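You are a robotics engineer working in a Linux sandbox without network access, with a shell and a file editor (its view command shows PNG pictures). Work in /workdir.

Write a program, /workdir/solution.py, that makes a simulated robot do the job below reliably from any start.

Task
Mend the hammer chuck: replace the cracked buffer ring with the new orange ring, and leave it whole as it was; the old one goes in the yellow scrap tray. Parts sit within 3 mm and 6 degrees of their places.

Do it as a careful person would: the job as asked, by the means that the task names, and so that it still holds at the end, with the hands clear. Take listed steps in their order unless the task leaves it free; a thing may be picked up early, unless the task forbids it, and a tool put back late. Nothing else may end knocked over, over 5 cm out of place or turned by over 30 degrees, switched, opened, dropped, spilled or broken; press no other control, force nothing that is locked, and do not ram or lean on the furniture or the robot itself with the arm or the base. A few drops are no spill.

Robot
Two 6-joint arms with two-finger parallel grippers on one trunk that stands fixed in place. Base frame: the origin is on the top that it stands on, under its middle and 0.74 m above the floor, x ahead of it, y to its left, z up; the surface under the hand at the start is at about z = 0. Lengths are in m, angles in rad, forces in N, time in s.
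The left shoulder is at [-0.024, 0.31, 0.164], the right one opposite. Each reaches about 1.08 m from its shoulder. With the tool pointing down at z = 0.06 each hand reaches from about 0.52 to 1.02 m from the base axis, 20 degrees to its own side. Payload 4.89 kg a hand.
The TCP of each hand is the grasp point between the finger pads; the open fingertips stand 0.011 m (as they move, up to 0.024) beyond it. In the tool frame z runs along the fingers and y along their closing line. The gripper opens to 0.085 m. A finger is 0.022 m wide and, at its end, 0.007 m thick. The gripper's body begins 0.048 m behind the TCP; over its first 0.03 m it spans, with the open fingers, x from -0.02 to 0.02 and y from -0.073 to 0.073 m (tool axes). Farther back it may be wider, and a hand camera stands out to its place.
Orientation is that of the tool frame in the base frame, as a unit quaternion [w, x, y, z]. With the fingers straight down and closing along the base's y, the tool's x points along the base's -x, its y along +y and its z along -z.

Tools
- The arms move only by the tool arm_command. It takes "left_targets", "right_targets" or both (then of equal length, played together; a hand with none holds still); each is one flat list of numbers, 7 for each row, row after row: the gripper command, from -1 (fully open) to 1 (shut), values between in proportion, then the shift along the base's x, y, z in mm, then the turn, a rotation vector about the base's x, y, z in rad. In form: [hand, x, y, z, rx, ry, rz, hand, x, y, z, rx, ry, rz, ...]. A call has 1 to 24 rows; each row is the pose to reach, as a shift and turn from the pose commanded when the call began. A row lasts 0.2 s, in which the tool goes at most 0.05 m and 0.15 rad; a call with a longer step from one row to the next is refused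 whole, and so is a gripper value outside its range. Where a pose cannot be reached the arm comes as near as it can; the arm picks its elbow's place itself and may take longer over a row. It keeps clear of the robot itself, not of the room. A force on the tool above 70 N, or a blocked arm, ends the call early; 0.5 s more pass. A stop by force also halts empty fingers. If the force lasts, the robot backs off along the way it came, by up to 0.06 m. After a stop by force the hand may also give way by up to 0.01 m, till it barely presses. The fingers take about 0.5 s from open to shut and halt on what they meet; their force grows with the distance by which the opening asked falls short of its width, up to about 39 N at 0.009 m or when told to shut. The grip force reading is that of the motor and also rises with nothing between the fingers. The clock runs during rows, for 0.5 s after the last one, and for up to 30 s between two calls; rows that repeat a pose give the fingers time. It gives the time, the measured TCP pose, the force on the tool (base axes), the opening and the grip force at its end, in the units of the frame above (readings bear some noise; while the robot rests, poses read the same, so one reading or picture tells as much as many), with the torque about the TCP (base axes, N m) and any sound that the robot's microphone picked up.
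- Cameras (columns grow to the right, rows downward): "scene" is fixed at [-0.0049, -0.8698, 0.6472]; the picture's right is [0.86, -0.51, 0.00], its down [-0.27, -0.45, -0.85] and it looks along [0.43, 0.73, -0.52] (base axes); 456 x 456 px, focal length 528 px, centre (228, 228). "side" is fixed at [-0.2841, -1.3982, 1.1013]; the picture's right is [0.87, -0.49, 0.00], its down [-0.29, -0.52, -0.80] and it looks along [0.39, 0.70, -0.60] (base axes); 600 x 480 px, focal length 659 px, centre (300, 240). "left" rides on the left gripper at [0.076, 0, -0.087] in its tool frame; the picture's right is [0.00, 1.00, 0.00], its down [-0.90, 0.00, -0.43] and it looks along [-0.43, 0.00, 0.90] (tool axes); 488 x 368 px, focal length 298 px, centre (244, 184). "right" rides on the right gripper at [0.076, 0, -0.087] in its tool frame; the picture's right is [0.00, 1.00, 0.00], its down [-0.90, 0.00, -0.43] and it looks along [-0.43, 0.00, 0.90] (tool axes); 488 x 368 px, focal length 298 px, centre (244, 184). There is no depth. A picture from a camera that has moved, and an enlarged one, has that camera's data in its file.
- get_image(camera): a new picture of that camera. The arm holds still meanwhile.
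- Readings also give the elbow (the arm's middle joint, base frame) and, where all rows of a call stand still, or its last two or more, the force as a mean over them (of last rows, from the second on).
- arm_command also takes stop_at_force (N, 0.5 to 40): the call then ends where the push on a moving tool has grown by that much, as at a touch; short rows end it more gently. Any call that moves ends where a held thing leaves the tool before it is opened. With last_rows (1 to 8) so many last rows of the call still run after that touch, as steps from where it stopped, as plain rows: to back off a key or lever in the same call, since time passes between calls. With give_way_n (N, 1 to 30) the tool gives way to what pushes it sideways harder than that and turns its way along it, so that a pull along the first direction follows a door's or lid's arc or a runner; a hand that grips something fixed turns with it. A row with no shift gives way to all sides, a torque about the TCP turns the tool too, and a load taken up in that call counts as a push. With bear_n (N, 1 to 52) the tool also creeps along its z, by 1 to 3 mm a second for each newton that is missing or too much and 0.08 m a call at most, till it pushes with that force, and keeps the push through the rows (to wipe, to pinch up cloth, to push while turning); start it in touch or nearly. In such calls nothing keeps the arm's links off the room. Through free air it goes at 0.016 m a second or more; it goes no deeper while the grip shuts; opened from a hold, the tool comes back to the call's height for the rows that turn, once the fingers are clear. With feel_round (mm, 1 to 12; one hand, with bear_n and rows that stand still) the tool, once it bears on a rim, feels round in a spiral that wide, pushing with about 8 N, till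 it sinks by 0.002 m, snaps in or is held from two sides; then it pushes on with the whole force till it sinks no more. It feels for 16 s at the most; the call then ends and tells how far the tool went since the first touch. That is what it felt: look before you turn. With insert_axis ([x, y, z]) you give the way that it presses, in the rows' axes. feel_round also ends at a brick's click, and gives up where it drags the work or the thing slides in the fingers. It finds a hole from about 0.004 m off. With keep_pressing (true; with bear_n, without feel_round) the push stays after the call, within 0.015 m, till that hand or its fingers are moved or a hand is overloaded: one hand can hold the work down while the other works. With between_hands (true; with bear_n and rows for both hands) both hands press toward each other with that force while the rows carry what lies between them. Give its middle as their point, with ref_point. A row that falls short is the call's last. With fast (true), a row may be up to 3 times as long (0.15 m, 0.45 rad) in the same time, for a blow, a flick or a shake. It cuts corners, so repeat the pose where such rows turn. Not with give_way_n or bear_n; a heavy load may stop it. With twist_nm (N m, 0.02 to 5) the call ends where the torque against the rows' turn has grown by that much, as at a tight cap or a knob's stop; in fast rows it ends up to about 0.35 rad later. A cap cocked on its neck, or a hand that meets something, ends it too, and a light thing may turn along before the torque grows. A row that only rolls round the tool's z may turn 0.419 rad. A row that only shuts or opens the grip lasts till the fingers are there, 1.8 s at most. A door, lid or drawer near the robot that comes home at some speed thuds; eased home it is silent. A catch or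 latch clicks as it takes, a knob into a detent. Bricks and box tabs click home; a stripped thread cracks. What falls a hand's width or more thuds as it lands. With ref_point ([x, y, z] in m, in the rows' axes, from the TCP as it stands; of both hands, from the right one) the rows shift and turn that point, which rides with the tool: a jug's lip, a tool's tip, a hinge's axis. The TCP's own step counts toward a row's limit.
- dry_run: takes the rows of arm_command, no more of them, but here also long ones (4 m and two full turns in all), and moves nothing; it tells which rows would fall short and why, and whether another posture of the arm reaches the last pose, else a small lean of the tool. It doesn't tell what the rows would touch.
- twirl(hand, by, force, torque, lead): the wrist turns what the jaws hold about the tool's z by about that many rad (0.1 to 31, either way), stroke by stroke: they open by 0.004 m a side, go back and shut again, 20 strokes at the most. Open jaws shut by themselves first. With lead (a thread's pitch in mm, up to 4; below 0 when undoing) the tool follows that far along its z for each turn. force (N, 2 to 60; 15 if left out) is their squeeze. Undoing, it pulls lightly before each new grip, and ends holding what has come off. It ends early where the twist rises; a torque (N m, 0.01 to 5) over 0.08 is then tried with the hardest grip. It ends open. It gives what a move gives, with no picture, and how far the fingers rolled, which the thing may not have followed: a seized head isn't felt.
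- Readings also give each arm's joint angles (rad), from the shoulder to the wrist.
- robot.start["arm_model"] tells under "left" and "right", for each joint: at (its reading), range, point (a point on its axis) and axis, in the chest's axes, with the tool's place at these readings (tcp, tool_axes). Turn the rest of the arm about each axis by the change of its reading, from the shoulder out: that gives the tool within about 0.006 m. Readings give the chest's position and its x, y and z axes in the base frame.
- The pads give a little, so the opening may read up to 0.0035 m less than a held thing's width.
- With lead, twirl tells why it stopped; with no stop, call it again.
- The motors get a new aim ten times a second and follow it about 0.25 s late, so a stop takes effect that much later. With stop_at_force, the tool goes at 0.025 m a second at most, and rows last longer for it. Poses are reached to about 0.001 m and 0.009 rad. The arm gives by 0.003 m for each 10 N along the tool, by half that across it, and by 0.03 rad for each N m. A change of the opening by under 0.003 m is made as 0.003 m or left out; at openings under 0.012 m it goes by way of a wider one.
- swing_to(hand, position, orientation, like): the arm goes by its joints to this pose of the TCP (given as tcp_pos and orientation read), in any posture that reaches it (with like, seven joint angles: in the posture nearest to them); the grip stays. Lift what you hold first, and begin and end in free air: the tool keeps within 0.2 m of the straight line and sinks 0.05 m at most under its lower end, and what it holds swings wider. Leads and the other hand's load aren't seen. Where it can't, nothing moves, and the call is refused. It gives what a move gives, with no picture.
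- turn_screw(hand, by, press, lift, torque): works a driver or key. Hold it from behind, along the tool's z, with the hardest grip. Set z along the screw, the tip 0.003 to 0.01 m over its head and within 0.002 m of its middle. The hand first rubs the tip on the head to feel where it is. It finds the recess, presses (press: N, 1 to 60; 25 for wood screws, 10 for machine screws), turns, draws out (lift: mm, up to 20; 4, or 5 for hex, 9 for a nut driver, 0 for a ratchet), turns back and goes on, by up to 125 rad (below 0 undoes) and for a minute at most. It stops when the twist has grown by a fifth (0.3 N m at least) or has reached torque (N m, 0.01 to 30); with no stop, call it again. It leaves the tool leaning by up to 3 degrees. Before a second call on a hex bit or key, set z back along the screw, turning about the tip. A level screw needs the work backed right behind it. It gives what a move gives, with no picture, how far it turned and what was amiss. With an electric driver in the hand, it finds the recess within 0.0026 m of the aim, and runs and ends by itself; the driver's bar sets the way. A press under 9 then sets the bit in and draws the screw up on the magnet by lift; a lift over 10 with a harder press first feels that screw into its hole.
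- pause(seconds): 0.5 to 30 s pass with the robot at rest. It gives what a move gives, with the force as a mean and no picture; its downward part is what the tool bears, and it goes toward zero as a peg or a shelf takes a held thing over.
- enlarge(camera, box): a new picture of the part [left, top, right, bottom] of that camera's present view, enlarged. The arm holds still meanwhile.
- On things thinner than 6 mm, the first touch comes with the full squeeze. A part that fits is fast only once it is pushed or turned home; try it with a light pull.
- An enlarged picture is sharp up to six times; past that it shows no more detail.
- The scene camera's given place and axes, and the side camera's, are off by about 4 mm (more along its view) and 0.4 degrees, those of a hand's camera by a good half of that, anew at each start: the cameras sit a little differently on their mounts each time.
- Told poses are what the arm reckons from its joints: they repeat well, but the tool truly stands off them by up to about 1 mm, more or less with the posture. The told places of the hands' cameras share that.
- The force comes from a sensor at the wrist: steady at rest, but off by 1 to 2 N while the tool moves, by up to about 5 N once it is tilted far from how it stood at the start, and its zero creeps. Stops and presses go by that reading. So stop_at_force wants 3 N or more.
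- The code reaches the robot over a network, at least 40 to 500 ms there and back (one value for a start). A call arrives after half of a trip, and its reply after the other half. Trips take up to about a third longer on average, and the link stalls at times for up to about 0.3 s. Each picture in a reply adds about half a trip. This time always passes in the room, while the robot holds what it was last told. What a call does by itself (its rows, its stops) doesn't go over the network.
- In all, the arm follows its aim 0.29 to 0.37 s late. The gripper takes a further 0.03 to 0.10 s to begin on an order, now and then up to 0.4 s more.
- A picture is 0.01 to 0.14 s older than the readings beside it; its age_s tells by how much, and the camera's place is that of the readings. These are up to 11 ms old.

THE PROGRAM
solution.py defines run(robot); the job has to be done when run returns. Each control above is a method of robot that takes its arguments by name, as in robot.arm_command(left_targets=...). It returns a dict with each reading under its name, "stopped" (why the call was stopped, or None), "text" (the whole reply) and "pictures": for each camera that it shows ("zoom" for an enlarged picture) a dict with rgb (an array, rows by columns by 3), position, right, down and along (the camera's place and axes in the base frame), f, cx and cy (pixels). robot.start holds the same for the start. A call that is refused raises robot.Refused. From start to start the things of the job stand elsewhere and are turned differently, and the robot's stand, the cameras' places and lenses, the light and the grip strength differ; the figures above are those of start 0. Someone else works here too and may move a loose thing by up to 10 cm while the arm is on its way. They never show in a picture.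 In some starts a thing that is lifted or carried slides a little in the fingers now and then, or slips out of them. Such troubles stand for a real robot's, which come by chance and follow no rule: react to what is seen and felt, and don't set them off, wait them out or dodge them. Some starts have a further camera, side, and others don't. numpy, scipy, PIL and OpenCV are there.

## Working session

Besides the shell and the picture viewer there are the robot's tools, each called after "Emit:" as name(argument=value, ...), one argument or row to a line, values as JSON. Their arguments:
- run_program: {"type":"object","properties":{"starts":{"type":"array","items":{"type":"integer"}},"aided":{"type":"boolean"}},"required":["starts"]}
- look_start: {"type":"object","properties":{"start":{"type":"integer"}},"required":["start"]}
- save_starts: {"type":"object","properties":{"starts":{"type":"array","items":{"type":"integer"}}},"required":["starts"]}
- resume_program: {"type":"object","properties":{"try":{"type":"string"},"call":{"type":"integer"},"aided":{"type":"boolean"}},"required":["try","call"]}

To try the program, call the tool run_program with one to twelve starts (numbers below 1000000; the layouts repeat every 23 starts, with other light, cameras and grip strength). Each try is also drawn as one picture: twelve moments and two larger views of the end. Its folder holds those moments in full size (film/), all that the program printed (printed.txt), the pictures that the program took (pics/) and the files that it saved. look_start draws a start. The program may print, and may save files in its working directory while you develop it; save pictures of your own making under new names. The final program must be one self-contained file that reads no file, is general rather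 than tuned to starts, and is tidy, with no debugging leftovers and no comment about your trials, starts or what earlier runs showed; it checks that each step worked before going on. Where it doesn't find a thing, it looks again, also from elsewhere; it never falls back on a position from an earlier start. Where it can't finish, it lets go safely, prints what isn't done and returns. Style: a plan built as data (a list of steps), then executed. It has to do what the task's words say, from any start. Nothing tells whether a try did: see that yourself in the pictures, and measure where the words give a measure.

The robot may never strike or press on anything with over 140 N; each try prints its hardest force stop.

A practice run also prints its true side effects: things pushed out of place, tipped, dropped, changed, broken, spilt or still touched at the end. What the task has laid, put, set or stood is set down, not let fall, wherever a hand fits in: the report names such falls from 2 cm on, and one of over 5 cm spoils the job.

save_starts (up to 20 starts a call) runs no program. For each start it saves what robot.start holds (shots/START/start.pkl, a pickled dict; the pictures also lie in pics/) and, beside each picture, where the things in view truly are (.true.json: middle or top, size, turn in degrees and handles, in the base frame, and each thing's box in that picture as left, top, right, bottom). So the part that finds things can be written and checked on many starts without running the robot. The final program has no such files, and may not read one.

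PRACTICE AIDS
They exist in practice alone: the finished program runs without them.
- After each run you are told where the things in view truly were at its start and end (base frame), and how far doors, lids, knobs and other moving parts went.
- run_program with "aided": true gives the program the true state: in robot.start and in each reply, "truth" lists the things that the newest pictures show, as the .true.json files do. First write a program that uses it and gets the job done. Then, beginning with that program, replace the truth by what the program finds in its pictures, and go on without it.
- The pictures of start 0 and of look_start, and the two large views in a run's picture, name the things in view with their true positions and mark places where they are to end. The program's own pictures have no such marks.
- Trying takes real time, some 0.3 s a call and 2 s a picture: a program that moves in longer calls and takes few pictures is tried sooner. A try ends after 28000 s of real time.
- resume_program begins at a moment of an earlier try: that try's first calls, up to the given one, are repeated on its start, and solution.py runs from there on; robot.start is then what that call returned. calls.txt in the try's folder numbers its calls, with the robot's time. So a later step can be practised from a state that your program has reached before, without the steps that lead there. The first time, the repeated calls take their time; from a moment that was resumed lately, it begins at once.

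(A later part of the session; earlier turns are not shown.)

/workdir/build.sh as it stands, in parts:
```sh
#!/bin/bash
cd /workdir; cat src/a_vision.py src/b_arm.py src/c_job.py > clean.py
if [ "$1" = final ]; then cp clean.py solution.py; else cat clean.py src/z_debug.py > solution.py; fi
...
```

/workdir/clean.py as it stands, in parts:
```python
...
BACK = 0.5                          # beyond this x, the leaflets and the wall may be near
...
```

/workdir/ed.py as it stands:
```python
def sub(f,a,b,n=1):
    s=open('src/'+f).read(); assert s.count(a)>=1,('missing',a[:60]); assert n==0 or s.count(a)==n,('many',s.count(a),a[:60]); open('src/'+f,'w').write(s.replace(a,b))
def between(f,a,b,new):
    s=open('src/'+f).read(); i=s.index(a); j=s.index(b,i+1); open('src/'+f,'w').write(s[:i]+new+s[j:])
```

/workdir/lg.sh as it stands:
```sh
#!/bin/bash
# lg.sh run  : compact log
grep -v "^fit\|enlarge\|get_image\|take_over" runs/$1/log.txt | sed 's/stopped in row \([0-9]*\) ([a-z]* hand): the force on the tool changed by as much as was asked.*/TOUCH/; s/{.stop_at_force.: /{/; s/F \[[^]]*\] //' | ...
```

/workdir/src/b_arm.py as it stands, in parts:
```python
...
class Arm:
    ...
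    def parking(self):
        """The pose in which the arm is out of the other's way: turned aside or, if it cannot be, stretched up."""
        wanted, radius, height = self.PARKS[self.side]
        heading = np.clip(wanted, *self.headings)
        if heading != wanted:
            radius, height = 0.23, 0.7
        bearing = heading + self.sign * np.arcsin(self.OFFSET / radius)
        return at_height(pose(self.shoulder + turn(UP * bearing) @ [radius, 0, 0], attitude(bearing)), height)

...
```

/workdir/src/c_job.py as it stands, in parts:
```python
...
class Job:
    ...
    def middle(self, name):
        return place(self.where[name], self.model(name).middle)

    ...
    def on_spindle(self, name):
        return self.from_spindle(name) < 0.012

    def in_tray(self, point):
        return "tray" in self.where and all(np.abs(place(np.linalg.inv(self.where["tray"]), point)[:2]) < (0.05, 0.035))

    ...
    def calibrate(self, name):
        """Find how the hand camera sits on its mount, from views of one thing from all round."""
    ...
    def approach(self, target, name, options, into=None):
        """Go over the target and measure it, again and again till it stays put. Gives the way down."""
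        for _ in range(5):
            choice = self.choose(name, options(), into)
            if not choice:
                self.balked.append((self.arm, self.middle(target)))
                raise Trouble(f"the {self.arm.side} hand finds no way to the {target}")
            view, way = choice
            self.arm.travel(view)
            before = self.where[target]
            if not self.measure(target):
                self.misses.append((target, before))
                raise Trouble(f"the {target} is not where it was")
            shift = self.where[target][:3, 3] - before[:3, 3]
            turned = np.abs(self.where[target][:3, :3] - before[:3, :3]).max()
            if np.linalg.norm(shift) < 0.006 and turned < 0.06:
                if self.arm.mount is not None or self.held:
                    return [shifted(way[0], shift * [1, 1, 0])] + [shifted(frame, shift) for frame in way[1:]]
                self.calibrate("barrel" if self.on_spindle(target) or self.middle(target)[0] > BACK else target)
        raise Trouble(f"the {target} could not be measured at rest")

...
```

```bash
cd /workdir; ./lg.sh 056_start30 150 | tail -42; echo; ./lg.sh 057_start29 150 | grep -v "^   #" | sed -n 1,60p
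```

```text
spot ['cracked ring'] True (288.6 -322.2 23.9) az0.00 ERR(0.6 -0.2 -0.1) tilt90 1 0.4s
   #26 t280 r (286.0 -378.9 190.8) w63.3 gf0.1   
choose ['cracked ring'] (290.3 -315.8 39.1) yaw -1.84 tilt (-22.6 6.3 0.0) 0.1s
   #28 t284 r (290.4 -315.1 189.5) w63.3 gf0.0   
spot ['cracked ring'] True (288.5 -321.8 23.9) az0.00 ERR(0.5 0.2 -0.1) tilt90 1 2.4s
   #31 t292 r (290.3 -315.8 89.0) w63.3 gf0.1 {7}  
spot ['cracked ring'] True (288.6 -321.9 23.9) az0.00 ERR(0.6 0.1 -0.1) tilt90 1 2.1s
   #34 t296 r (290.2 -315.8 89.0) w63.3 gf0.1   
   #35 t300 r (290.9 -314.9 42.2) w63.3 gf0.8 {7} TOUCH
pick ['cracked ring'] TROUBLE the fingers met something on the way down
   #36 t304 r (290.3 -315.1 190.2) w63.3 gf0.0   
   #37 t306 r (291.1 -314.6 189.4) w63.3 gf0.1   
spot ['cracked ring'] True (288.4 -321.8 23.9) az0.00 ERR(0.4 0.2 -0.1) tilt90 1 2.4s
   #40 t311 r (291.1 -314.7 189.4) w63.3 gf0.1   
choose ['cracked ring'] (291.2 -311.4 36.5) yaw 1.30 tilt (-39.2 10.8 0.0) 0.1s
   #42 t317 r (291.2 -311.8 189.7) w63.3 gf0.1   
   #43 t319 r (290.9 -311.8 190.4) w63.3 gf0.2   
spot ['cracked ring'] True (288.9 -321.9 23.9) az0.00 ERR(0.9 0.1 -0.1) tilt90 1 0.4s
   #46 t326 r (291.8 -311.5 86.7) w63.3 gf0.1 {7}  
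spot ['cracked ring'] True (287.5 -321.5 23.9) az0.00 ERR(-0.5 0.5 -0.1) tilt90 1 0.5s
   #49 t328 r (290.7 -310.8 86.9) w63.3 gf0.0   
   #50 t332 r (290.4 -311.2 36.5) w63.3 gf0.1 {7}  
   #51 t334 r (290.4 -311.2 36.6) w43.1 gf2.4   
   #52 t338 r (289.8 -311.4 189.5) w43.1 gf2.0   
   #53 t340 r (290.9 -311.2 189.5) w43.1 gf2.8   
   #54 t342 r (290.8 -311.3 189.7) w29.1 gf27.5   
look_in_hand [] cracked ring hold (-5.0 0.2 34.5) lean -51.1 w29.1 ERR(-10.5 -0.7 11.4) tilt49 0.8s
pick ['cracked ring'] (None, 'right') 2.0s
choose ['cracked ring', 'tray'] (278.0 -389.2 57.2) yaw 1.16 tilt (-1.2 6.8 0.0) 0.1s
   #58 t346 r (298.2 -343.5 190.2) w29.1 gf27.6   
spot ['tray'] True (277.7 -383.5 15.0) az1.00 ERR(1.7 -0.5 -0.0) tilt0 1 0.6s
   #61 t349 r (286.4 -391.1 190.2) w29.1 gf27.0   
   #62 t353 r (277.7 -392.7 106.6) w29.1 gf27.5 {8}  
   #63 t358 r (276.9 -392.1 49.7) w29.1 gf28.0 {4}  
   #64 t360 r (276.9 -392.1 49.6) w56.3 gf0.1   
   #65 t364 r (277.1 -392.3 190.4) w56.3 gf0.2   
   #66 t366 r (288.5 -390.7 190.0) w56.3 gf0.1   
discard [] (None, 'right') 0.8s
spot ['tray'] True (277.6 -383.6 15.0) az1.00 ERR(1.6 0.4 -0.0) tilt0 1 0.5s
spot ['cracked ring'] True (272.0 -400.8 21.1) az0.87 ERR(1.0 0.2 0.1) tilt29 1 1.8s
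bring ['cracked ring', 'tray'] (None, 'right') 14.3s
   #71 t373 r (287.9 -390.5 330.1) w56.3 gf0.1   

calibrate ['barrel'] (0.6 -0.6 -1.5)(0.9 0.4 0.1) 1.2s
spot ['tray'] True (415.9 -318.5 15.0) az1.00 ERR(0.9 -1.5 0.0) tilt0 2 0.5s
spot ['stop ring'] True (429.6 -333.2 20.3) az0.84 ERR(1.6 -1.2 -0.7) tilt34 2 3.8s
choose ['stop ring'] (429.6 -333.2 36.8) yaw -0.69 tilt (0.0 -0.0 0.0) 0.1s
spot ['stop ring'] True (429.3 -333.0 20.4) az0.84 ERR(1.3 -1.0 -0.6) tilt34 2 3.5s
choose ['stop ring'] (429.3 -333.0 36.9) yaw -0.69 tilt (0.0 -0.0 0.0) 0.1s
spot ['stop ring'] True (429.2 -333.0 20.4) az0.84 ERR(1.2 -1.0 -0.6) tilt34 2 3.6s
choose ['stop ring'] (429.2 -333.0 36.9) yaw -0.69 tilt (0.0 -0.0 0.0) 0.1s
spot ['stop ring'] False (429.2 -333.0 20.4) az0.84 ERR(1.2 -1.0 -0.6) tilt34 2 3.6s
pick ['stop ring'] TROUBLE the stop ring is not where it was
spot ['stop ring'] False (429.2 -333.0 20.4) az0.84 ERR(1.2 -1.0 -0.6) tilt34 2 3.4s
spot_on_spindle ['stop ring'] False (429.2 -333.0 20.4) az0.84 ERR(1.2 -1.0 -0.6) tilt34 2 0.3s
spot ['stop ring'] True (429.8 -333.4 20.4) az0.84 ERR(1.8 -1.4 -0.6) tilt34 2 4.8s
search ['stop ring'] None (429.8 -333.4 20.4) az0.84 ERR(1.8 -1.4 -0.6) tilt34 2 16.2s
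choose ['stop ring'] (429.8 -333.4 36.9) yaw -0.69 tilt (0.0 -0.0 0.0) 0.1s
spot ['stop ring'] False (429.8 -333.4 20.4) az0.84 ERR(1.8 -1.4 -0.6) tilt34 2 3.4s
pick ['stop ring'] TROUBLE the stop ring is not where it was
spot ['stop ring'] False (429.8 -333.4 20.4) az0.84 ERR(1.8 -1.4 -0.6) tilt34 2 3.5s
spot_on_spindle ['stop ring'] False (429.8 -333.4 20.4) az0.84 ERR(1.8 -1.4 -0.6) tilt34 2 0.3s
search ['stop ring'] TROUBLE the stop ring is nowhere to be seen
spot ['stop ring'] False (429.8 -333.4 20.4) az0.84 ERR(1.8 -1.4 -0.6) tilt34 2 0.1s
spot_on_spindle ['stop ring'] False (429.8 -333.4 20.4) az0.84 ERR(1.8 -1.4 -0.6) tilt34 2 0.3s
spot ['stop ring'] True (426.9 -330.7 20.6) az0.83 ERR(-1.1 1.3 -0.4) tilt34 2 5.4s
search ['stop ring'] None (426.9 -330.7 20.6) az0.83 ERR(-1.1 1.3 -0.4) tilt34 2 18.2s
choose ['stop ring'] (426.9 -330.7 37.1) yaw 2.44 tilt (0.0 -0.0 0.0) 0.1s
spot ['stop ring'] True (427.3 -331.0 8.5) az1.00 ERR(-0.7 1.0 -12.5) tilt34 2 1.8s
choose ['stop ring'] (427.3 -331.0 27.0) yaw 2.36 tilt (0.0 -0.0 0.0) 0.2s
spot ['stop ring'] True (427.4 -331.3 8.5) az1.00 ERR(-0.6 0.7 -12.5) tilt34 2 1.7s
calibrate ['stop ring'] TROUBLE the stop ring moved while it was measured
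pick ['stop ring'] TROUBLE the stop ring moved while it was measured
spot ['stop ring'] True (428.5 -332.5 20.5) az0.83 ERR(0.5 -0.5 -0.5) tilt34 2 5.0s
choose ['stop ring'] (428.5 -332.5 37.0) yaw 2.44 tilt (0.0 -0.0 0.0) 0.1s
spot ['stop ring'] True (427.1 -331.0 8.5) az1.00 ERR(-0.9 1.0 -12.5) tilt34 2 1.8s
choose ['stop ring'] (427.1 -331.0 27.0) yaw 2.36 tilt (0.0 -0.0 0.0) 0.2s
spot ['stop ring'] True (427.2 -331.1 8.5) az1.00 ERR(-0.8 0.9 -12.5) tilt34 2 1.8s
calibrate ['stop ring'] (-0.3 -3.5 10.9)(0.9 0.6 -2.2) 21.6s
choose ['stop ring'] (427.2 -331.1 27.0) yaw 2.36 tilt (0.0 -0.0 0.0) 0.2s
spot ['stop ring'] True (428.9 -332.4 8.5) az1.00 ERR(0.9 -0.4 -12.5) tilt34 2 0.6s
spot ['stop ring'] False (428.9 -332.4 8.5) az1.00 ERR(0.9 -0.4 -12.5) tilt34 2 3.6s
pick ['stop ring'] TROUBLE it is no longer under the hand
spot ['stop ring'] True (428.8 -332.3 8.5) az1.00 ERR(0.8 -0.3 -12.5) tilt34 2 0.6s
choose ['stop ring'] (423.2 -326.7 29.1) yaw 2.36 tilt (-20.3 -20.3 0.0) 0.2s
spot ['stop ring'] True (429.0 -332.6 8.5) az1.00 ERR(1.0 -0.6 -12.5) tilt34 2 0.7s
spot ['stop ring'] False (429.0 -332.6 8.5) az1.00 ERR(1.0 -0.6 -12.5) tilt34 2 3.1s
pick ['stop ring'] TROUBLE it is no longer under the hand
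spot ['stop ring'] True (428.8 -332.3 8.5) az1.00 ERR(0.8 -0.3 -12.5) tilt34 2 0.6s
choose ['stop ring'] (428.8 -332.3 27.0) yaw 2.36 tilt (0.0 -0.0 0.0) 0.2s
spot ['stop ring'] True (428.8 -332.5 8.5) az1.00 ERR(0.8 -0.5 -12.5) tilt34 2 0.7s
spot ['stop ring'] False (428.8 -332.5 8.5) az1.00 ERR(0.8 -0.5 -12.5) tilt34 2 4.3s
pick ['stop ring'] TROUBLE it is no longer under the hand
spot ['stop ring'] True (428.6 -332.4 8.5) az1.00 ERR(0.6 -0.4 -12.5) tilt34 2 0.7s
choose ['stop ring'] (434.2 -338.0 29.1) yaw -0.79 tilt (20.3 20.3 -0.0) 0.3s
spot ['stop ring'] False (428.6 -332.4 8.5) az1.00 ERR(0.6 -0.4 -12.5) tilt34 2 3.3s
pick ['stop ring'] TROUBLE the stop ring is not where it was
spot ['stop ring'] False (428.6 -332.4 8.5) az1.00 ERR(0.6 -0.4 -12.5) tilt34 2 3.1s
spot_on_spindle ['stop ring'] False (428.6 -332.4 8.5) az1.00 ERR(0.6 -0.4 -12.5) tilt34 2 0.2s
spot ['stop ring'] True (426.0 -330.8 20.5) az0.83 ERR(-2.0 1.2 -0.5) tilt34 2 4.2s
search ['stop ring'] None (426.0 -330.8 20.5) az0.83 ERR(-2.0 1.2 -0.5) tilt34 2 14.8s
choose ['stop ring'] (421.0 -326.6 35.6) yaw -0.70 tilt (-15.1 -18.0 0.0) 0.2s
spot ['stop ring'] False (426.0 -330.8 20.5) az0.83 ERR(-2.0 1.2 -0.5) tilt34 2 3.4s
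```

View /workdir/runs/056_start30/film.png

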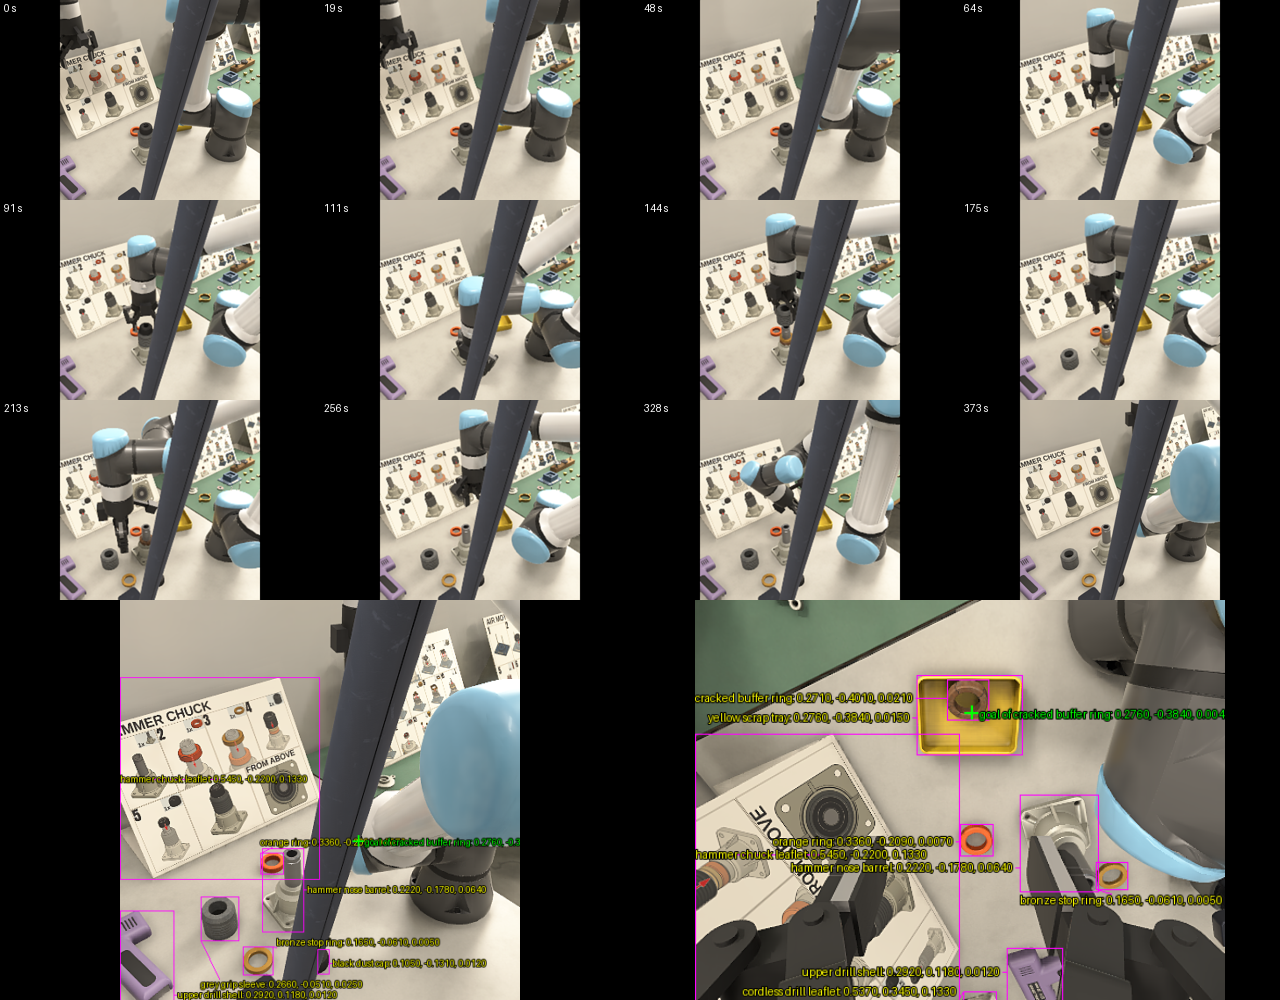

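```bash
cd /workdir; python3 - <<'E'
import glob,re,numpy as np
R=[]
for f in sorted(glob.glob('runs/0[2345]*/log.txt')):
    for l in open(f):
        m=re.match(r"calibrate \['([^']*)'\] \((\S+) (\S+) (\S+)\)\((\S+) (\S+) (\S+)\)",l)
        if m: R.append((m[1],f[5:16],*map(float,m.groups()[1:])))
for n in set(r[0] for r in R):
    A=np.array([r[2:] for r in R if r[0]==n]); print(n,len(A),np.abs(A).max(0),A.std(0).round(1))
print([r for r in R if max(map(abs,r[2:5]))>5])
E
grep -n "stop ring" -B0 runs/057_start29/log.txt | head -0; awk '/^fit/{b=b" | "$3" "$4" "$5" s"$7" c"$9" "$10; next} /^spot .*stop ring.* False/{print b; n++} !/^   #/{b=""} n>2{exit}' runs/057_start29/log.txt | cut -c1-420;  grep -n "enlarge\|^spot" runs/057_start29/log.txt | sed -n 1,24p | cut -c1-70 | tail -8
```

```text
barrel 78 [3.7 4.7 8.3 1.5 2.6 3.8] [1.3 1.1 2.8 0.6 0.9 1.4]
dust cap 3 [1.3 1.1 3.1 0.5 1.2 0.9] [0.9 0.7 1.8 0.3 0.9 0.7]
orange ring 5 [1.5 0.5 5.9 1.  1.1 2.5] [0.9 0.3 3.4 0.4 0.6 0.9]
stop ring 1 [ 0.3  3.5 10.9  0.9  0.6  2.2] [0. 0. 0. 0. 0. 0.]
cracked ring 1 [1.7 1.4 0.4 0.8 1.8 0.9] [0. 0. 0. 0. 0. 0.]
[('barrel', '038_start27', 1.3, 1.0, 6.4, -0.9, 0.6, 0.7), ('barrel', '040_start54', -2.0, -0.5, -5.5, 0.2, -1.2, 0.1), ('barrel', '044_start67', -0.8, -0.3, 8.2, 0.1, -0.2, -0.6), ('barrel', '047_start63', 0.4, -4.7, 7.2, 1.2, 0.3, -0.4), ('barrel', '047_start67', -0.8, -0.3, 8.3, -0.3, -0.8, 0.7), ('barrel', '047_start72', -0.9, -0.3, 7.1, -0.5, -0.4, -0.3), ('barrel', '053_start28', 3.7, 0.1, -5.7, -0.6, 2.6, -1.9), ('orange ring', '053_start28', -0.7, 0.1, -5.9, 0.5, -1.1, 0.8), ('barrel', '053_start31', 0.9, -2.2, 7.3, 0.6, 1.0, -0.8), ('barrel', '053_start33', 0.5, -1.0, 6.1, 0.3, 1.6, -3.1), ('stop ring', '057_start29', -0.3, -3.5, 10.9, 0.9, 0.6, -2.2)]
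 | (436.9 -339.1 10.3) s0.41 c0.67 az0.000 | (425.1 -329.5 19.0) s0.56 c0.49 az0.924 | (427.4 -331.3 28.6) s0.60 c0.45 az0.916 | (429.3 -332.7 -4.6) s0.56 c0.60 az0.761 | (431.0 -334.4 28.9) s0.61 c0.58 az0.545 | (431.1 -334.8 14.8) s0.45 c0.61 az0.267
 | (436.6 -338.9 11.4) s0.41 c0.68 az0.000 | (424.9 -329.4 19.7) s0.54 c0.49 az0.922 | (427.4 -331.2 28.6) s0.60 c0.45 az0.917 | (429.2 -332.5 -3.9) s0.57 c0.60 az0.760 | (429.9 -333.2 34.2) s0.60 c0.54 az0.534 | (431.0 -334.5 15.1) s0.47 c0.64 az0.265
 | (431.2 -335.8 8.4) s0.42 c0.45 az1.000 | (425.1 -330.2 20.3) s0.55 c0.51 az0.934 | (425.3 -329.6 19.1) s0.56 c0.46 az0.924 | (429.5 -332.9 -4.9) s0.53 c0.62 az0.763 | (430.8 -334.5 29.9) s0.62 c0.56 az0.544 | (431.2 -335.1 14.4) s0.45 c0.63 az0.269
80:   #42 enlarge left
87:   #43 enlarge left
96:   #45 enlarge left
103:spot ['stop ring'] False (429.2 -333.0 20.4) az0.84 ERR(1.2 -1.0 -
104:   #46 enlarge left
111:   #47 enlarge left
118:   #48 enlarge left
128:   #52 enlarge left
```

```bash
cd /workdir; python3 - <<'E'
from ed import *
sub('c_job.py','''                self.calibrate("barrel" if self.on_spindle(target) or self.middle(target)[0] > BACK else target)
''','''                awkward = self.on_spindle(target) or self.in_tray(self.middle(target)) or self.middle(target)[0] > BACK
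                self.calibrate("barrel" if awkward else target)
''')
E
awk 'length>120{print FILENAME": "FNR}' src/[abc]*.py; ./build.sh
```

```text
1502 solution.py
```

Emit:
run_program(
  starts=[24,47,2301],
  aided=true,
)

```text
start 24: the program ran to its end; ended at 941 s after 583 calls; force stops 0; side effects: none; picture: runs/058_start24/film.png
truly, at the start (base frame, m): hammer nose barrel middle [0.205, -0.333, 0.064], turned -35.0 degrees; orange ring middle [0.399, -0.225, 0.007], turned 86.0 degrees; grey grip sleeve middle [0.205, -0.333, 0.083], turned -35.0 degrees; black dust cap middle [0.205, -0.333, 0.12], turned -35.0 degrees; scrap tray top [0.471, -0.37, 0.004], turned -90.0 degrees; upper drill shell middle [0.392, 0.118, 0.012], turned -90.0 degrees; hammer chuck leaflet middle [0.628, -0.24, 0.133], turned -90.0 degrees; drill battery middle [0.259, 0.165, 0.024], turned -90.0 degrees; grey terminal block middle [0.491, 0.215, 0.015], turned -90.0 degrees; yellow scrap tray middle [0.471, -0.37, 0.015], turned -90.0 degrees
truly, at the end (base frame, m): hammer nose barrel middle [0.205, -0.334, 0.064], turned -35.0 degrees; orange ring middle [0.201, -0.201, 0.007], turned 22.0 degrees; bronze stop ring middle [0.335, -0.314, 0.005], turned 40.0 degrees; grey grip sleeve middle [0.316, -0.41, 0.025], turned -35.0 degrees; black dust cap middle [0.286, -0.235, 0.012], turned -35.0 degrees; cracked buffer ring middle [0.469, -0.371, 0.011], turned -21.0 degrees; scrap tray top [0.471, -0.37, 0.004], turned -90.0 degrees; yellow scrap tray middle [0.471, -0.37, 0.015], turned -90.0 degrees; drill battery middle [0.259, 0.165, 0.024], turned -90.0 degrees; upper drill shell middle [0.392, 0.118, 0.012], turned -90.0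 degrees; hammer chuck leaflet middle [0.628, -0.24, 0.133], turned -90.0 degrees; tall black ring gear middle [0.326, -0.6, 0.01], turned -90.0 degrees
orange ring: the left hand finds no way to the barrel
orange ring: the left hand finds no way to the barrel
orange ring: it slipped out of the fingers
orange ring: it is no longer under the hand
orange ring: the left hand finds no way to the barrel
orange ring: the left hand finds no way to the barrel
orange ring: the left hand finds no way to the barrel
orange ring: the left hand finds no way to the barrel
orange ring: it sits badly in the fingers
orange ring: it slipped out of the fingers
orange ring: the left hand finds no way to the barrel
orange ring: the left hand finds no way to the barrel
orange ring: the left hand finds no way to the barrel
orange ring: the left hand finds no way to the orange ring
orange ring: the move was refused: row 1 steps farther than a row can; nothing moved
orange ring: the move was refused: row 1 steps farther than a row can; nothing moved
orange ring: the move was refused: row 1 steps farther than a row can; nothing moved
orange ring: the move was refused: row 1 steps farther than a row can; nothing moved
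orange ring: the move was refused: row 1 steps farther than a row can; nothing moved
orange ring: the move was refused: row 1 steps farther than a row can; nothing moved
orange ring: the move was refused: row 1 steps farther than a row can; nothing moved
orange ring: the move was refused: row 1 steps farther than a row can; nothing moved
orange ring: the move was refused: row 1 steps farther than a row can; nothing moved
orange ring: the move was refused: row 1 steps farther than a row can; nothing moved
Stopped: the orange ring could not be brought to the spindle. Not done: orange ring to the spindle, stop ring to the spindle, grip sleeve to the spindle, dust cap to the spindle
The hand could not be taken clear: the move was refused: row 1 steps farther than a row can; nothing moved
The hand could not be taken clear: the move was refused: row 1 steps farther than a row can; nothing moved
The hand could not be taken clear: the move was refused: row 1 steps farther than a row can; nothing moved
calls 570 clock 940.5 cpu 98

start 47: the program ran to its end; ended at 248 s after 258 calls; force stops 0; side effects: none; picture: runs/058_start47/film.png
truly, at the start (base frame, m): hammer nose barrel middle [0.205, -0.333, 0.064], turned -35.0 degrees; orange ring middle [0.399, -0.225, 0.007], turned 86.0 degrees; grey grip sleeve middle [0.205, -0.333, 0.083], turned -35.0 degrees; black dust cap middle [0.205, -0.333, 0.12], turned -35.0 degrees; scrap tray top [0.471, -0.37, 0.004], turned -90.0 degrees; hammer chuck leaflet middle [0.629, -0.239, 0.133], turned -90.0 degrees; upper drill shell middle [0.392, 0.118, 0.012], turned -90.0 degrees; grey terminal block middle [0.491, 0.215, 0.015], turned -90.0 degrees; drill battery middle [0.259, 0.165,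 0.024], turned -90.0 degrees; yellow scrap tray middle [0.471, -0.37, 0.015], turned -90.0 degrees; green control board middle [0.491, 0.275, 0.016], turned -90.0 degrees
truly, at the end (base frame, m): hammer nose barrel middle [0.205, -0.332, 0.064], turned -35.0 degrees; orange ring middle [0.399, -0.225, 0.007], turned 86.0 degrees; grey grip sleeve middle [0.205, -0.332, 0.083], turned -35.0 degrees; black dust cap middle [0.28, -0.23, 0.012], turned -5.0 degrees; scrap tray top [0.471, -0.37, 0.004], turned -90.0 degrees; yellow scrap tray middle [0.471, -0.37, 0.015], turned -90.0 degrees; hammer chuck leaflet middle [0.629, -0.239, 0.133], turned -90.0 degrees
grip sleeve: the left hand finds no way to the grip sleeve
grip sleeve: the left hand finds no way to the grip sleeve
grip sleeve: the left hand finds no way to the grip sleeve
grip sleeve: the left hand finds no way to the grip sleeve
grip sleeve: the left hand finds no way to the grip sleeve
grip sleeve: the left hand finds no way to the grip sleeve
grip sleeve: the left hand finds no way to the grip sleeve
grip sleeve: the left hand finds no way to the grip sleeve
grip sleeve: the left hand finds no way to the grip sleeve
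grip sleeve: the left hand finds no way to the grip sleeve
grip sleeve: the left hand finds no way to the grip sleeve
grip sleeve: the left hand finds no way to the grip sleeve
grip sleeve: the left hand finds no way to the grip sleeve
grip sleeve: the left hand finds no way to the grip sleeve
grip sleeve: the left hand finds no way to the grip sleeve
grip sleeve: the left hand finds no way to the grip sleeve
grip sleeve: the left hand finds no way to the grip sleeve
grip sleeve: the left hand finds no way to the grip sleeve
grip sleeve: the left hand finds no way to the grip sleeve
grip sleeve: the left hand finds no way to the grip sleeve
grip sleeve: the left hand finds no way to the grip sleeve
grip sleeve: the left hand finds no way to the grip sleeve
grip sleeve: the left hand finds no way to the grip sleeve
grip sleeve: the left hand finds no way to the grip sleeve
Stopped: the grip sleeve could not be brought to the bench. Not done: grip sleeve to the bench, stop ring to the bench, cracked ring to the tray, orange ring to the spindle, stop ring to the spindle, grip sleeve to the spindle, dust cap to the spindle
calls 258 clock 247.6 cpu 31

start 2301: the program ran to its end; ended at 176 s after 254 calls; force stops 0; side effects: none; picture: runs/058_start2301/film.png
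truly, at the start (base frame, m): hammer nose barrel middle [0.205, -0.333, 0.064], turned -35.0 degrees; orange ring middle [0.399, -0.225, 0.007], turned 86.0 degrees; grey grip sleeve middle [0.205, -0.333, 0.083], turned -35.0 degrees; black dust cap middle [0.205, -0.333, 0.12], turned -35.0 degrees; scrap tray top [0.471, -0.37, 0.004], turned -90.0 degrees; hammer chuck leaflet middle [0.629, -0.239, 0.133], turned -90.0 degrees; upper drill shell middle [0.392, 0.118, 0.012], turned -90.0 degrees; grey terminal block middle [0.491, 0.215, 0.015], turned -90.0 degrees; yellow scrap tray middle [0.471, -0.37, 0.015], turned -90.0 degrees; green control board middle [0.491, 0.275, 0.016], turned -90.0 degrees; cordless drill leaflet middle [0.637, 0.345, 0.133], turned -90.0 degrees; blue capacitor middle [0.491, 0.33, 0.015], turned -90.0 degrees
truly, at the end (base frame, m): hammer nose barrel middle [0.205, -0.333, 0.064], turned -35.0 degrees; orange ring middle [0.399, -0.225, 0.007], turned 86.0 degrees; grey grip sleeve middle [0.205, -0.333, 0.083], turned -35.0 degrees; black dust cap middle [0.319, -0.389, 0.012], turned -20.0 degrees; scrap tray top [0.471, -0.37, 0.004], turned -90.0 degrees; yellow scrap tray middle [0.471, -0.37, 0.015], turned -90.0 degrees; tall black ring gear middle [0.326, -0.6, 0.01], turned -90.0 degrees; hammer chuck leaflet middle [0.629, -0.239, 0.133], turned -90.0 degrees; short bronze ring gear middle [0.416, -0.6, 0.007], turned -90.0 degrees
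grip sleeve: the left hand finds no way to the grip sleeve
grip sleeve: the left hand finds no way to the grip sleeve
grip sleeve: the left hand finds no way to the grip sleeve
grip sleeve: the left hand finds no way to the grip sleeve
grip sleeve: the left hand finds no way to the grip sleeve
grip sleeve: the left hand finds no way to the grip sleeve
grip sleeve: the left hand finds no way to the grip sleeve
grip sleeve: the left hand finds no way to the grip sleeve
grip sleeve: the left hand finds no way to the grip sleeve
grip sleeve: the left hand finds no way to the grip sleeve
grip sleeve: the left hand finds no way to the grip sleeve
grip sleeve: the left hand finds no way to the grip sleeve
grip sleeve: the left hand finds no way to the grip sleeve
grip sleeve: the left hand finds no way to the grip sleeve
grip sleeve: the left hand finds no way to the grip sleeve
grip sleeve: the left hand finds no way to the grip sleeve
grip sleeve: the left hand finds no way to the grip sleeve
grip sleeve: the left hand finds no way to the grip sleeve
grip sleeve: the left hand finds no way to the grip sleeve
grip sleeve: the left hand finds no way to the grip sleeve
grip sleeve: the left hand finds no way to the grip sleeve
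grip sleeve: the left hand finds no way to the grip sleeve
grip sleeve: the left hand finds no way to the grip sleeve
grip sleeve: the left hand finds no way to the grip sleeve
Stopped: the grip sleeve could not be brought to the bench. Not done: grip sleeve to the bench, stop ring to the bench, cracked ring to the tray, orange ring to the spindle, stop ring to the spindle, grip sleeve to the spindle, dust cap to the spindle
calls 254 clock 176.4 cpu 29
```

```bash
cd /workdir; for s in 24 47 2301; do echo == $s; grep "dry" runs/058_start$s/log.txt | sed 's/[0-9]\+/N/g' | sort | uniq -c | sort -rn | head -4 | cut -c1-260; done; ./lg.sh 058_start47 230 | grep -v "^spot" | head -42; ./lg.sh 058_start24 200 | grep -B12 -m1 "refused"
```

```text
== 24
      7    dry left hand would fall short: row N, N, N, N, N, N (row N: the arm would meet the other arm; short by N.N m and N.N rad; another posture of the arm reaches the last pose)
      7    dry left hand would fall short: row N, N (row N: the arm would meet the other arm; short by N.N m and N.N rad; another posture of the arm reaches the last pose)
      4    dry left hand would fall short: row N, N, N, N, N, N, N (row N: the arm would meet the other arm; short by N.N m and N.N rad; another posture of the arm reaches the last pose)
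      3    dry left hand would fall short: row N, N, N, N, N, N, N, N, N, N, N, N, N (row N: the arm would meet the other arm; short by N.N m and N.N rad; another posture of the arm reaches the last pose)
== 47
     47    dry left hand would fall short: row N (row N: the arm would meet the other arm; short by N.N m and N.N rad; no clear posture reaches the last pose from here; it does with the tool turned by [-N.N, N
     25    dry left hand would fall short: row N (row N: the arm would meet the other arm; short by N.N m and N.N rad; no clear posture reaches the last pose from here; it does with the tool turned by [N.N, N.
     25    dry left hand would fall short: row N (row N: the arm would meet the other arm; short by N.N m and N.N rad; no clear posture reaches the last pose from here; it does with the tool turned by [-N.N, N.
     23    dry left hand would fall short: row N (row N: the arm would meet the other arm; short by N.N m and N.N rad; no clear posture reaches the last pose from here; it does with the tool turned by [N.N, N.N
== 2301
     48    dry left hand would fall short: row N (row N: the arm would meet the other arm; short by N.N m and N.N rad; no clear posture reaches the last pose from here; it does with the tool turned by [-N.N, N
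     25    dry left hand would fall short: row N (row N: the arm would meet the other arm; short by N.N m and N.N rad; no clear posture reaches the last pose from here; it does with the tool turned by [N.N, N.
     24    dry left hand would fall short: row N (row N: the arm would meet the other arm; short by N.N m and N.N rad; no clear posture reaches the last pose from here; it does with the tool turned by [-N.N, N.
     23    dry left hand would fall short: row N (row N: the arm would meet the other arm; short by N.N m and N.N rad; no clear posture reaches the last pose from here; it does with the tool turned by [N.N, N.N
   #13 t22 r (268.1 -323.1 700.1) w85.1 gf0.0   
   #15 t26 l (359.8 -120.6 330.0) w85.1 gf0.0   
   #18 t31 l (359.9 -299.5 329.6) w85.1 gf0.1   
   #21 t34 l (308.2 -341.6 330.8) w85.1 gf0.1   
   #23 t37 l (308.3 -341.5 330.8) w58.5 gf0.2   
choose ['dust cap'] (212.2 -329.5 132.5) yaw 2.36 tilt (0.0 -0.0 0.0) 0.1s
   #25 t43 l (246.8 -334.4 241.4) w58.5 gf0.0   
   #26 t47 l (211.8 -329.8 189.4) w58.5 gf0.2   
choose ['dust cap'] (203.9 -331.0 128.9) yaw 2.36 tilt (0.0 -0.0 0.0) 0.1s
   #30 t50 l (204.1 -330.8 190.1) w58.5 gf0.1   
   dry left hand would fall short: row 8, 9, 10, 11, 12, 13 (row 8: the arm would meet the other arm; short by 0.0 m and 0.157 rad; another posture of the arm reaches the last pose)
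   #35 t55 l (205.3 -331.2 190.1) w58.5 gf0.1   
   #39 t62 l (241.2 -335.7 189.8) w58.5 gf0.0   
   #40 t65 l (254.1 -336.5 189.6) w58.5 gf0.0   
   dry left hand would fall short: row 12, 13 (row 12: the arm would meet the other arm; short by 0.004 m and 0.087 rad; no clear posture reaches the last pose from here; it does with the tool turned by [-0.
calibrate ['barrel'] (0.5 -1.1 1.8)(0.3 0.3 0.1) 0.7s
choose ['dust cap'] (205.1 -331.3 132.5) yaw 2.36 tilt (0.0 -0.0 0.0) 0.1s
   #45 t73 l (222.2 -333.5 190.6) w58.5 gf0.1   
   #46 t77 l (205.2 -331.0 189.9) w58.5 gf0.1   
   #49 t79 l (204.5 -333.3 189.6) w58.5 gf0.0   
   #50 t85 l (205.6 -332.6 133.0) w58.5 gf0.0 {7}  
   #51 t86 l (205.2 -333.1 133.4) w43.7 gf6.5   
   #52 t90 l (205.5 -332.4 189.3) w43.7 gf7.1 {28}  ['heard: pop']
   #53 t92 l (205.4 -332.6 190.3) w43.7 gf6.3   
   #54 t94 l (205.3 -332.6 190.2) w43.7 gf32.4   
look_in_hand [] dust cap hold (-0.6 -0.8 25.6) lean 1.1 w43.7 ERR(-0.5 0.2 0.4) tilt0 0.8s
pick ['dust cap'] (None, 'left') 2.9s
choose ['dust cap'] (279.9 -230.7 25.7) yaw 2.88 tilt (-0.3 -1.1 0.0) 0.1s
   #58 t99 l (232.3 -217.6 189.8) w43.7 gf32.0   
confirm [] True 0.0s
   #60 t101 l (279.6 -230.3 190.6) w43.7 gf32.1   
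   #61 t107 l (280.3 -231.3 75.0) w43.7 gf31.9 {8}  
   #62 t112 l (279.3 -230.7 25.6) w43.7 gf31.6 {4} TOUCH
   #63 t114 l (279.3 -230.7 25.5) w56.2 gf0.1   
   #64 t119 l (279.6 -230.6 190.3) w56.6 gf0.1   
   #65 t120 l (279.3 -230.5 189.9) w56.6 gf0.0   
set_aside [] (None, 'left') 0.4s
bring ['dust cap', 'bench'] (None, 'left') 4.1s
   #68 t124 l (279.4 -230.5 190.0) w72.6 gf0.1   
   dry left hand would fall short: row 10 (row 10: the arm would meet the other arm; short by 0.029 m and 0.0 rad; no clear posture reaches the last pose from here; it does with the tool turned by [-0.122, 0
   dry left hand would fall short: row 10 (row 10: the arm would meet the other arm; short by 0.032 m and 0.0 rad; no clear posture reaches the last pose from here; it does with the tool turned by [0.262, 0.
   dry left hand would fall short: row 10 (row 10: the arm would meet the other arm; short by 0.029 m and 0.0 rad; no clear posture reaches the last pose from here; it does with the tool turned by [-0.07, 0.
```

View /workdir/runs/058_start47/film.png

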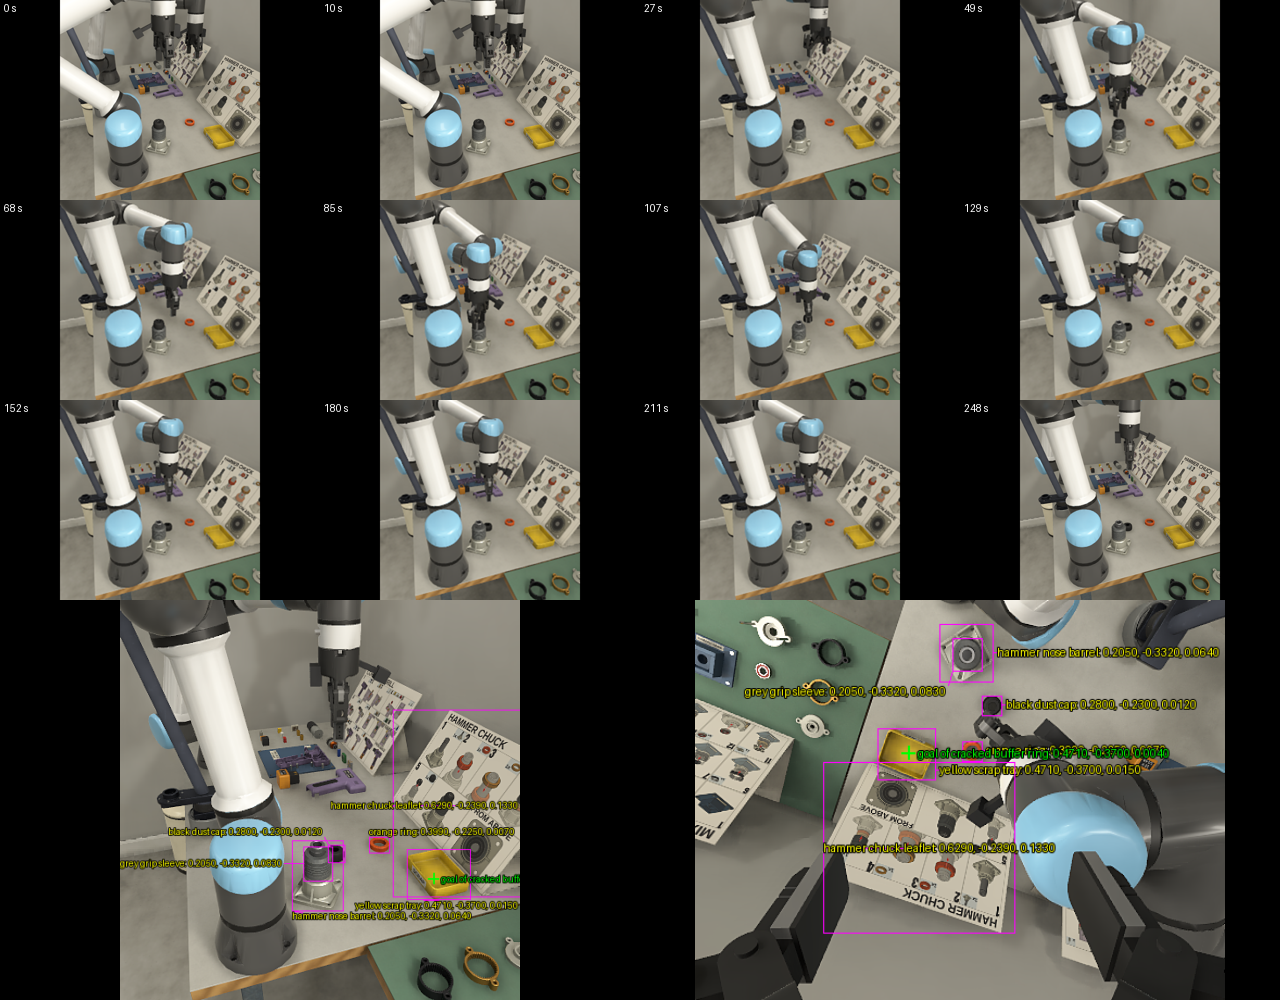

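```bash
cd /workdir; ./lg.sh 058_start24 220 | grep -v "   dry" | tail -22; tail -5 runs/058_start24/calls.txt;  ./lg.sh 058_start24 150 | grep -B9 -m2 "slipped" | grep -v "   dry"
```

```text
   #547 t918 l (200.5 -199.6 61.7) w63.2 gf0.1   ['left hand out of reach, approached as far as the arm can: row 1 (row 1: the arm would meet the other arm; short by 0.01 m and 0.0 rad)']
   #548 t918 l (200.5 -199.6 61.7) w63.2 gf0.0   ['left hand out of reach, approached as far as the arm can: row 1 (row 1: the arm would meet the other arm; short by 0.01 m and 0.0 rad)']
spot ['orange ring'] True (200.4 -201.1 7.0) az1.00 ERR(-0.6 -0.1 0.0) tilt0 1 0.3s
   #551 t921 l (200.5 -199.6 61.7) w63.2 gf0.1   ['left hand out of reach, approached as far as the arm can: row 1 (row 1: the arm would meet the other arm; short by 0.03 m and 0.0 rad)']
   #552 t922 l (200.5 -199.6 61.7) w63.2 gf0.1   ['left hand out of reach, approached as far as the arm can: row 1 (row 1: the arm would meet the other arm; short by 0.01 m and 0.0 rad)']
   #553 t923 l (200.5 -199.6 61.7) w63.2 gf0.2   ['left hand out of reach, approached as far as the arm can: row 1 (row 1: the arm would meet the other arm; short by 0.01 m and 0.0 rad)']
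spot ['orange ring'] True (200.5 -201.1 7.0) az1.00 ERR(-0.5 -0.1 0.0) tilt0 1 0.3s
   #556 t926 l (200.5 -199.6 61.7) w63.2 gf0.0   ['left hand out of reach, approached as far as the arm can: row 1 (row 1: the arm would meet the other arm; short by 0.03 m and 0.0 rad)']
   #557 t927 l (200.5 -199.6 61.7) w63.2 gf0.0   ['left hand out of reach, approached as far as the arm can: row 1 (row 1: the arm would meet the other arm; short by 0.01 m and 0.0 rad)']
   #558 t928 l (200.5 -199.6 61.7) w63.2 gf0.1   ['left hand out of reach, approached as far as the arm can: row 1 (row 1: the arm would meet the other arm; short by 0.01 m and 0.0 rad)']
spot ['orange ring'] True (200.5 -201.1 7.0) az1.00 ERR(-0.5 -0.1 0.0) tilt0 1 0.3s
   #561 t931 l (200.5 -199.6 61.7) w63.2 gf0.1   ['left hand out of reach, approached as far as the arm can: row 1 (row 1: the arm would meet the other arm; short by 0.03 m and 0.0 rad)']
bring ['orange ring', 'spindle'] TROUBLE the orange ring could not be brought to the spindle
   #562 t932 l (200.5 -199.6 61.7) w63.2 gf0.2   ['left hand out of reach, approached as far as the arm can: row 1 (row 1: the arm would meet the other arm; short by 0.01 m and 0.0 rad)']
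   #563 t933 l (200.5 -199.6 61.7) w63.2 gf0.1   ['left hand out of reach, approached as far as the arm can: row 1 (row 1: the arm would meet the other arm; short by 0.01 m and 0.0 rad)']
   #564 t934 l (200.5 -199.6 61.7) w63.2 gf0.0   ['left hand out of reach, approached as far as the arm can: row 1 (row 1: the arm would meet the other arm; short by 0.01 m and 0.0 rad)']
   #565 t935 l (200.5 -199.6 61.7) w63.2 gf0.1   ['left hand out of reach, approached as far as the arm can: row 1 (row 1: the arm would meet the other arm; short by 0.01 m and 0.0 rad)']
   #566 t936 l (200.5 -199.6 61.7) w63.2 gf0.1   ['left hand out of reach, approached as far as the arm can: row 1 (row 1: the arm would meet the other arm; short by 0.01 m and 0.0 rad)']
   #567 t937 l (200.5 -199.6 61.7) w63.2 gf0.1   ['left hand out of reach, approached as far as the arm can: row 1 (row 1: the arm would meet the other arm; short by 0.01 m and 0.0 rad)']
   #568 t938 l (200.5 -199.6 61.7) w63.2 gf0.1   ['left hand out of reach, approached as far as the arm can: row 1 (row 1: the arm would meet the other arm; short by 0.01 m and 0.0 rad)']
   #569 t940 l (200.5 -199.6 61.7) w63.2 gf0.0   ['left hand out of reach, approached as far as the arm can: row 1 (row 1: the arm would meet the other arm; short by 0.01 m and 0.0 rad)']
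   #570 t940 l (200.5 -199.6 61.7) w63.2 gf0.0   ['left hand out of reach, approached as far as the arm can: row 1 (row 1: the arm would meet the other arm; short by 0.01 m and 0.0 rad)']
566 936.2 s arm_command
567 937.3 s arm_command
568 938.5 s arm_command
569 939.5 s arm_command
570 940.5 s arm_command
choose ['orange ring'] None 0.1s
choose ['orange ring'] None 0.1s
choose ['orange ring'] (199.4 -200.1 25.8) yaw 1.57 tilt (0.9 -0.0 0.0) 0.1s
   #203 t362 l (199.9 -164.7 189.8) w28.9 gf30.1   
   #204 t365 l (198.9 -149.7 190.0) w28.9 gf30.2   
confirm [] True 0.0s
   #206 t367 l (199.6 -199.7 190.0) w28.9 gf30.6   
   #207 t373 l (200.2 -200.2 76.3) w28.9 gf30.2 {8}  
   #208 t374 l (200.0 -200.3 63.3) w0.0 gf23.8 {4} stopped in row 6 (left hand): the held thing left the tool; the commanded pose is now the  
set_aside [] TROUBLE it slipped out of the fingers
--
look_in_hand [] orange ring hold (-1.4 -1.3 24.9) lean 7.6 w42.2 ERR(0.1 -1.7 -0.2) tilt9 0.8s
slide_on [] TROUBLE it sits badly in the fingers
   #379 t682 l (200.4 -201.1 189.6) w28.9 gf30.1   
look_in_hand [] orange ring hold (-1.3 -1.3 27.2) lean 7.7 w28.9 ERR(0.1 -1.7 -0.3) tilt9 0.8s
choose ['orange ring'] None 0.1s
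choose ['orange ring'] None 0.1s
choose ['orange ring'] None 0.1s
choose ['orange ring'] (202.3 -201.3 27.2) yaw -1.04 tilt (6.6 3.9 -0.0) 0.1s
   #383 t686 l (227.8 -243.7 190.0) w0.0 gf25.5  stopped in row 7 (left hand): the held thing left the tool; the commanded pose is now the  ['heard: t
set_aside [] TROUBLE it slipped out of the fingers
```

```bash
cd /workdir; python3 - <<'E'
from ed import *
between('b_arm.py','''        wanted, radius, height = self.PARKS''','''        bearing = heading + self.sign''','''        heading, radius, height = self.PARKS[self.side]
        if not self.headings[0] <= heading <= self.headings[1]:
            heading, radius, height = np.mean(self.headings), 0.23, 0.7
''')
sub('b_arm.py','''"""The pose in which the arm is out of the other's way: turned aside or, if it cannot be, stretched up."""''','''"""The pose in which the arm is out of the other's way: turned aside, or else stretched up and back."""''')
E
./build.sh
```

```text
1501 solution.py
```

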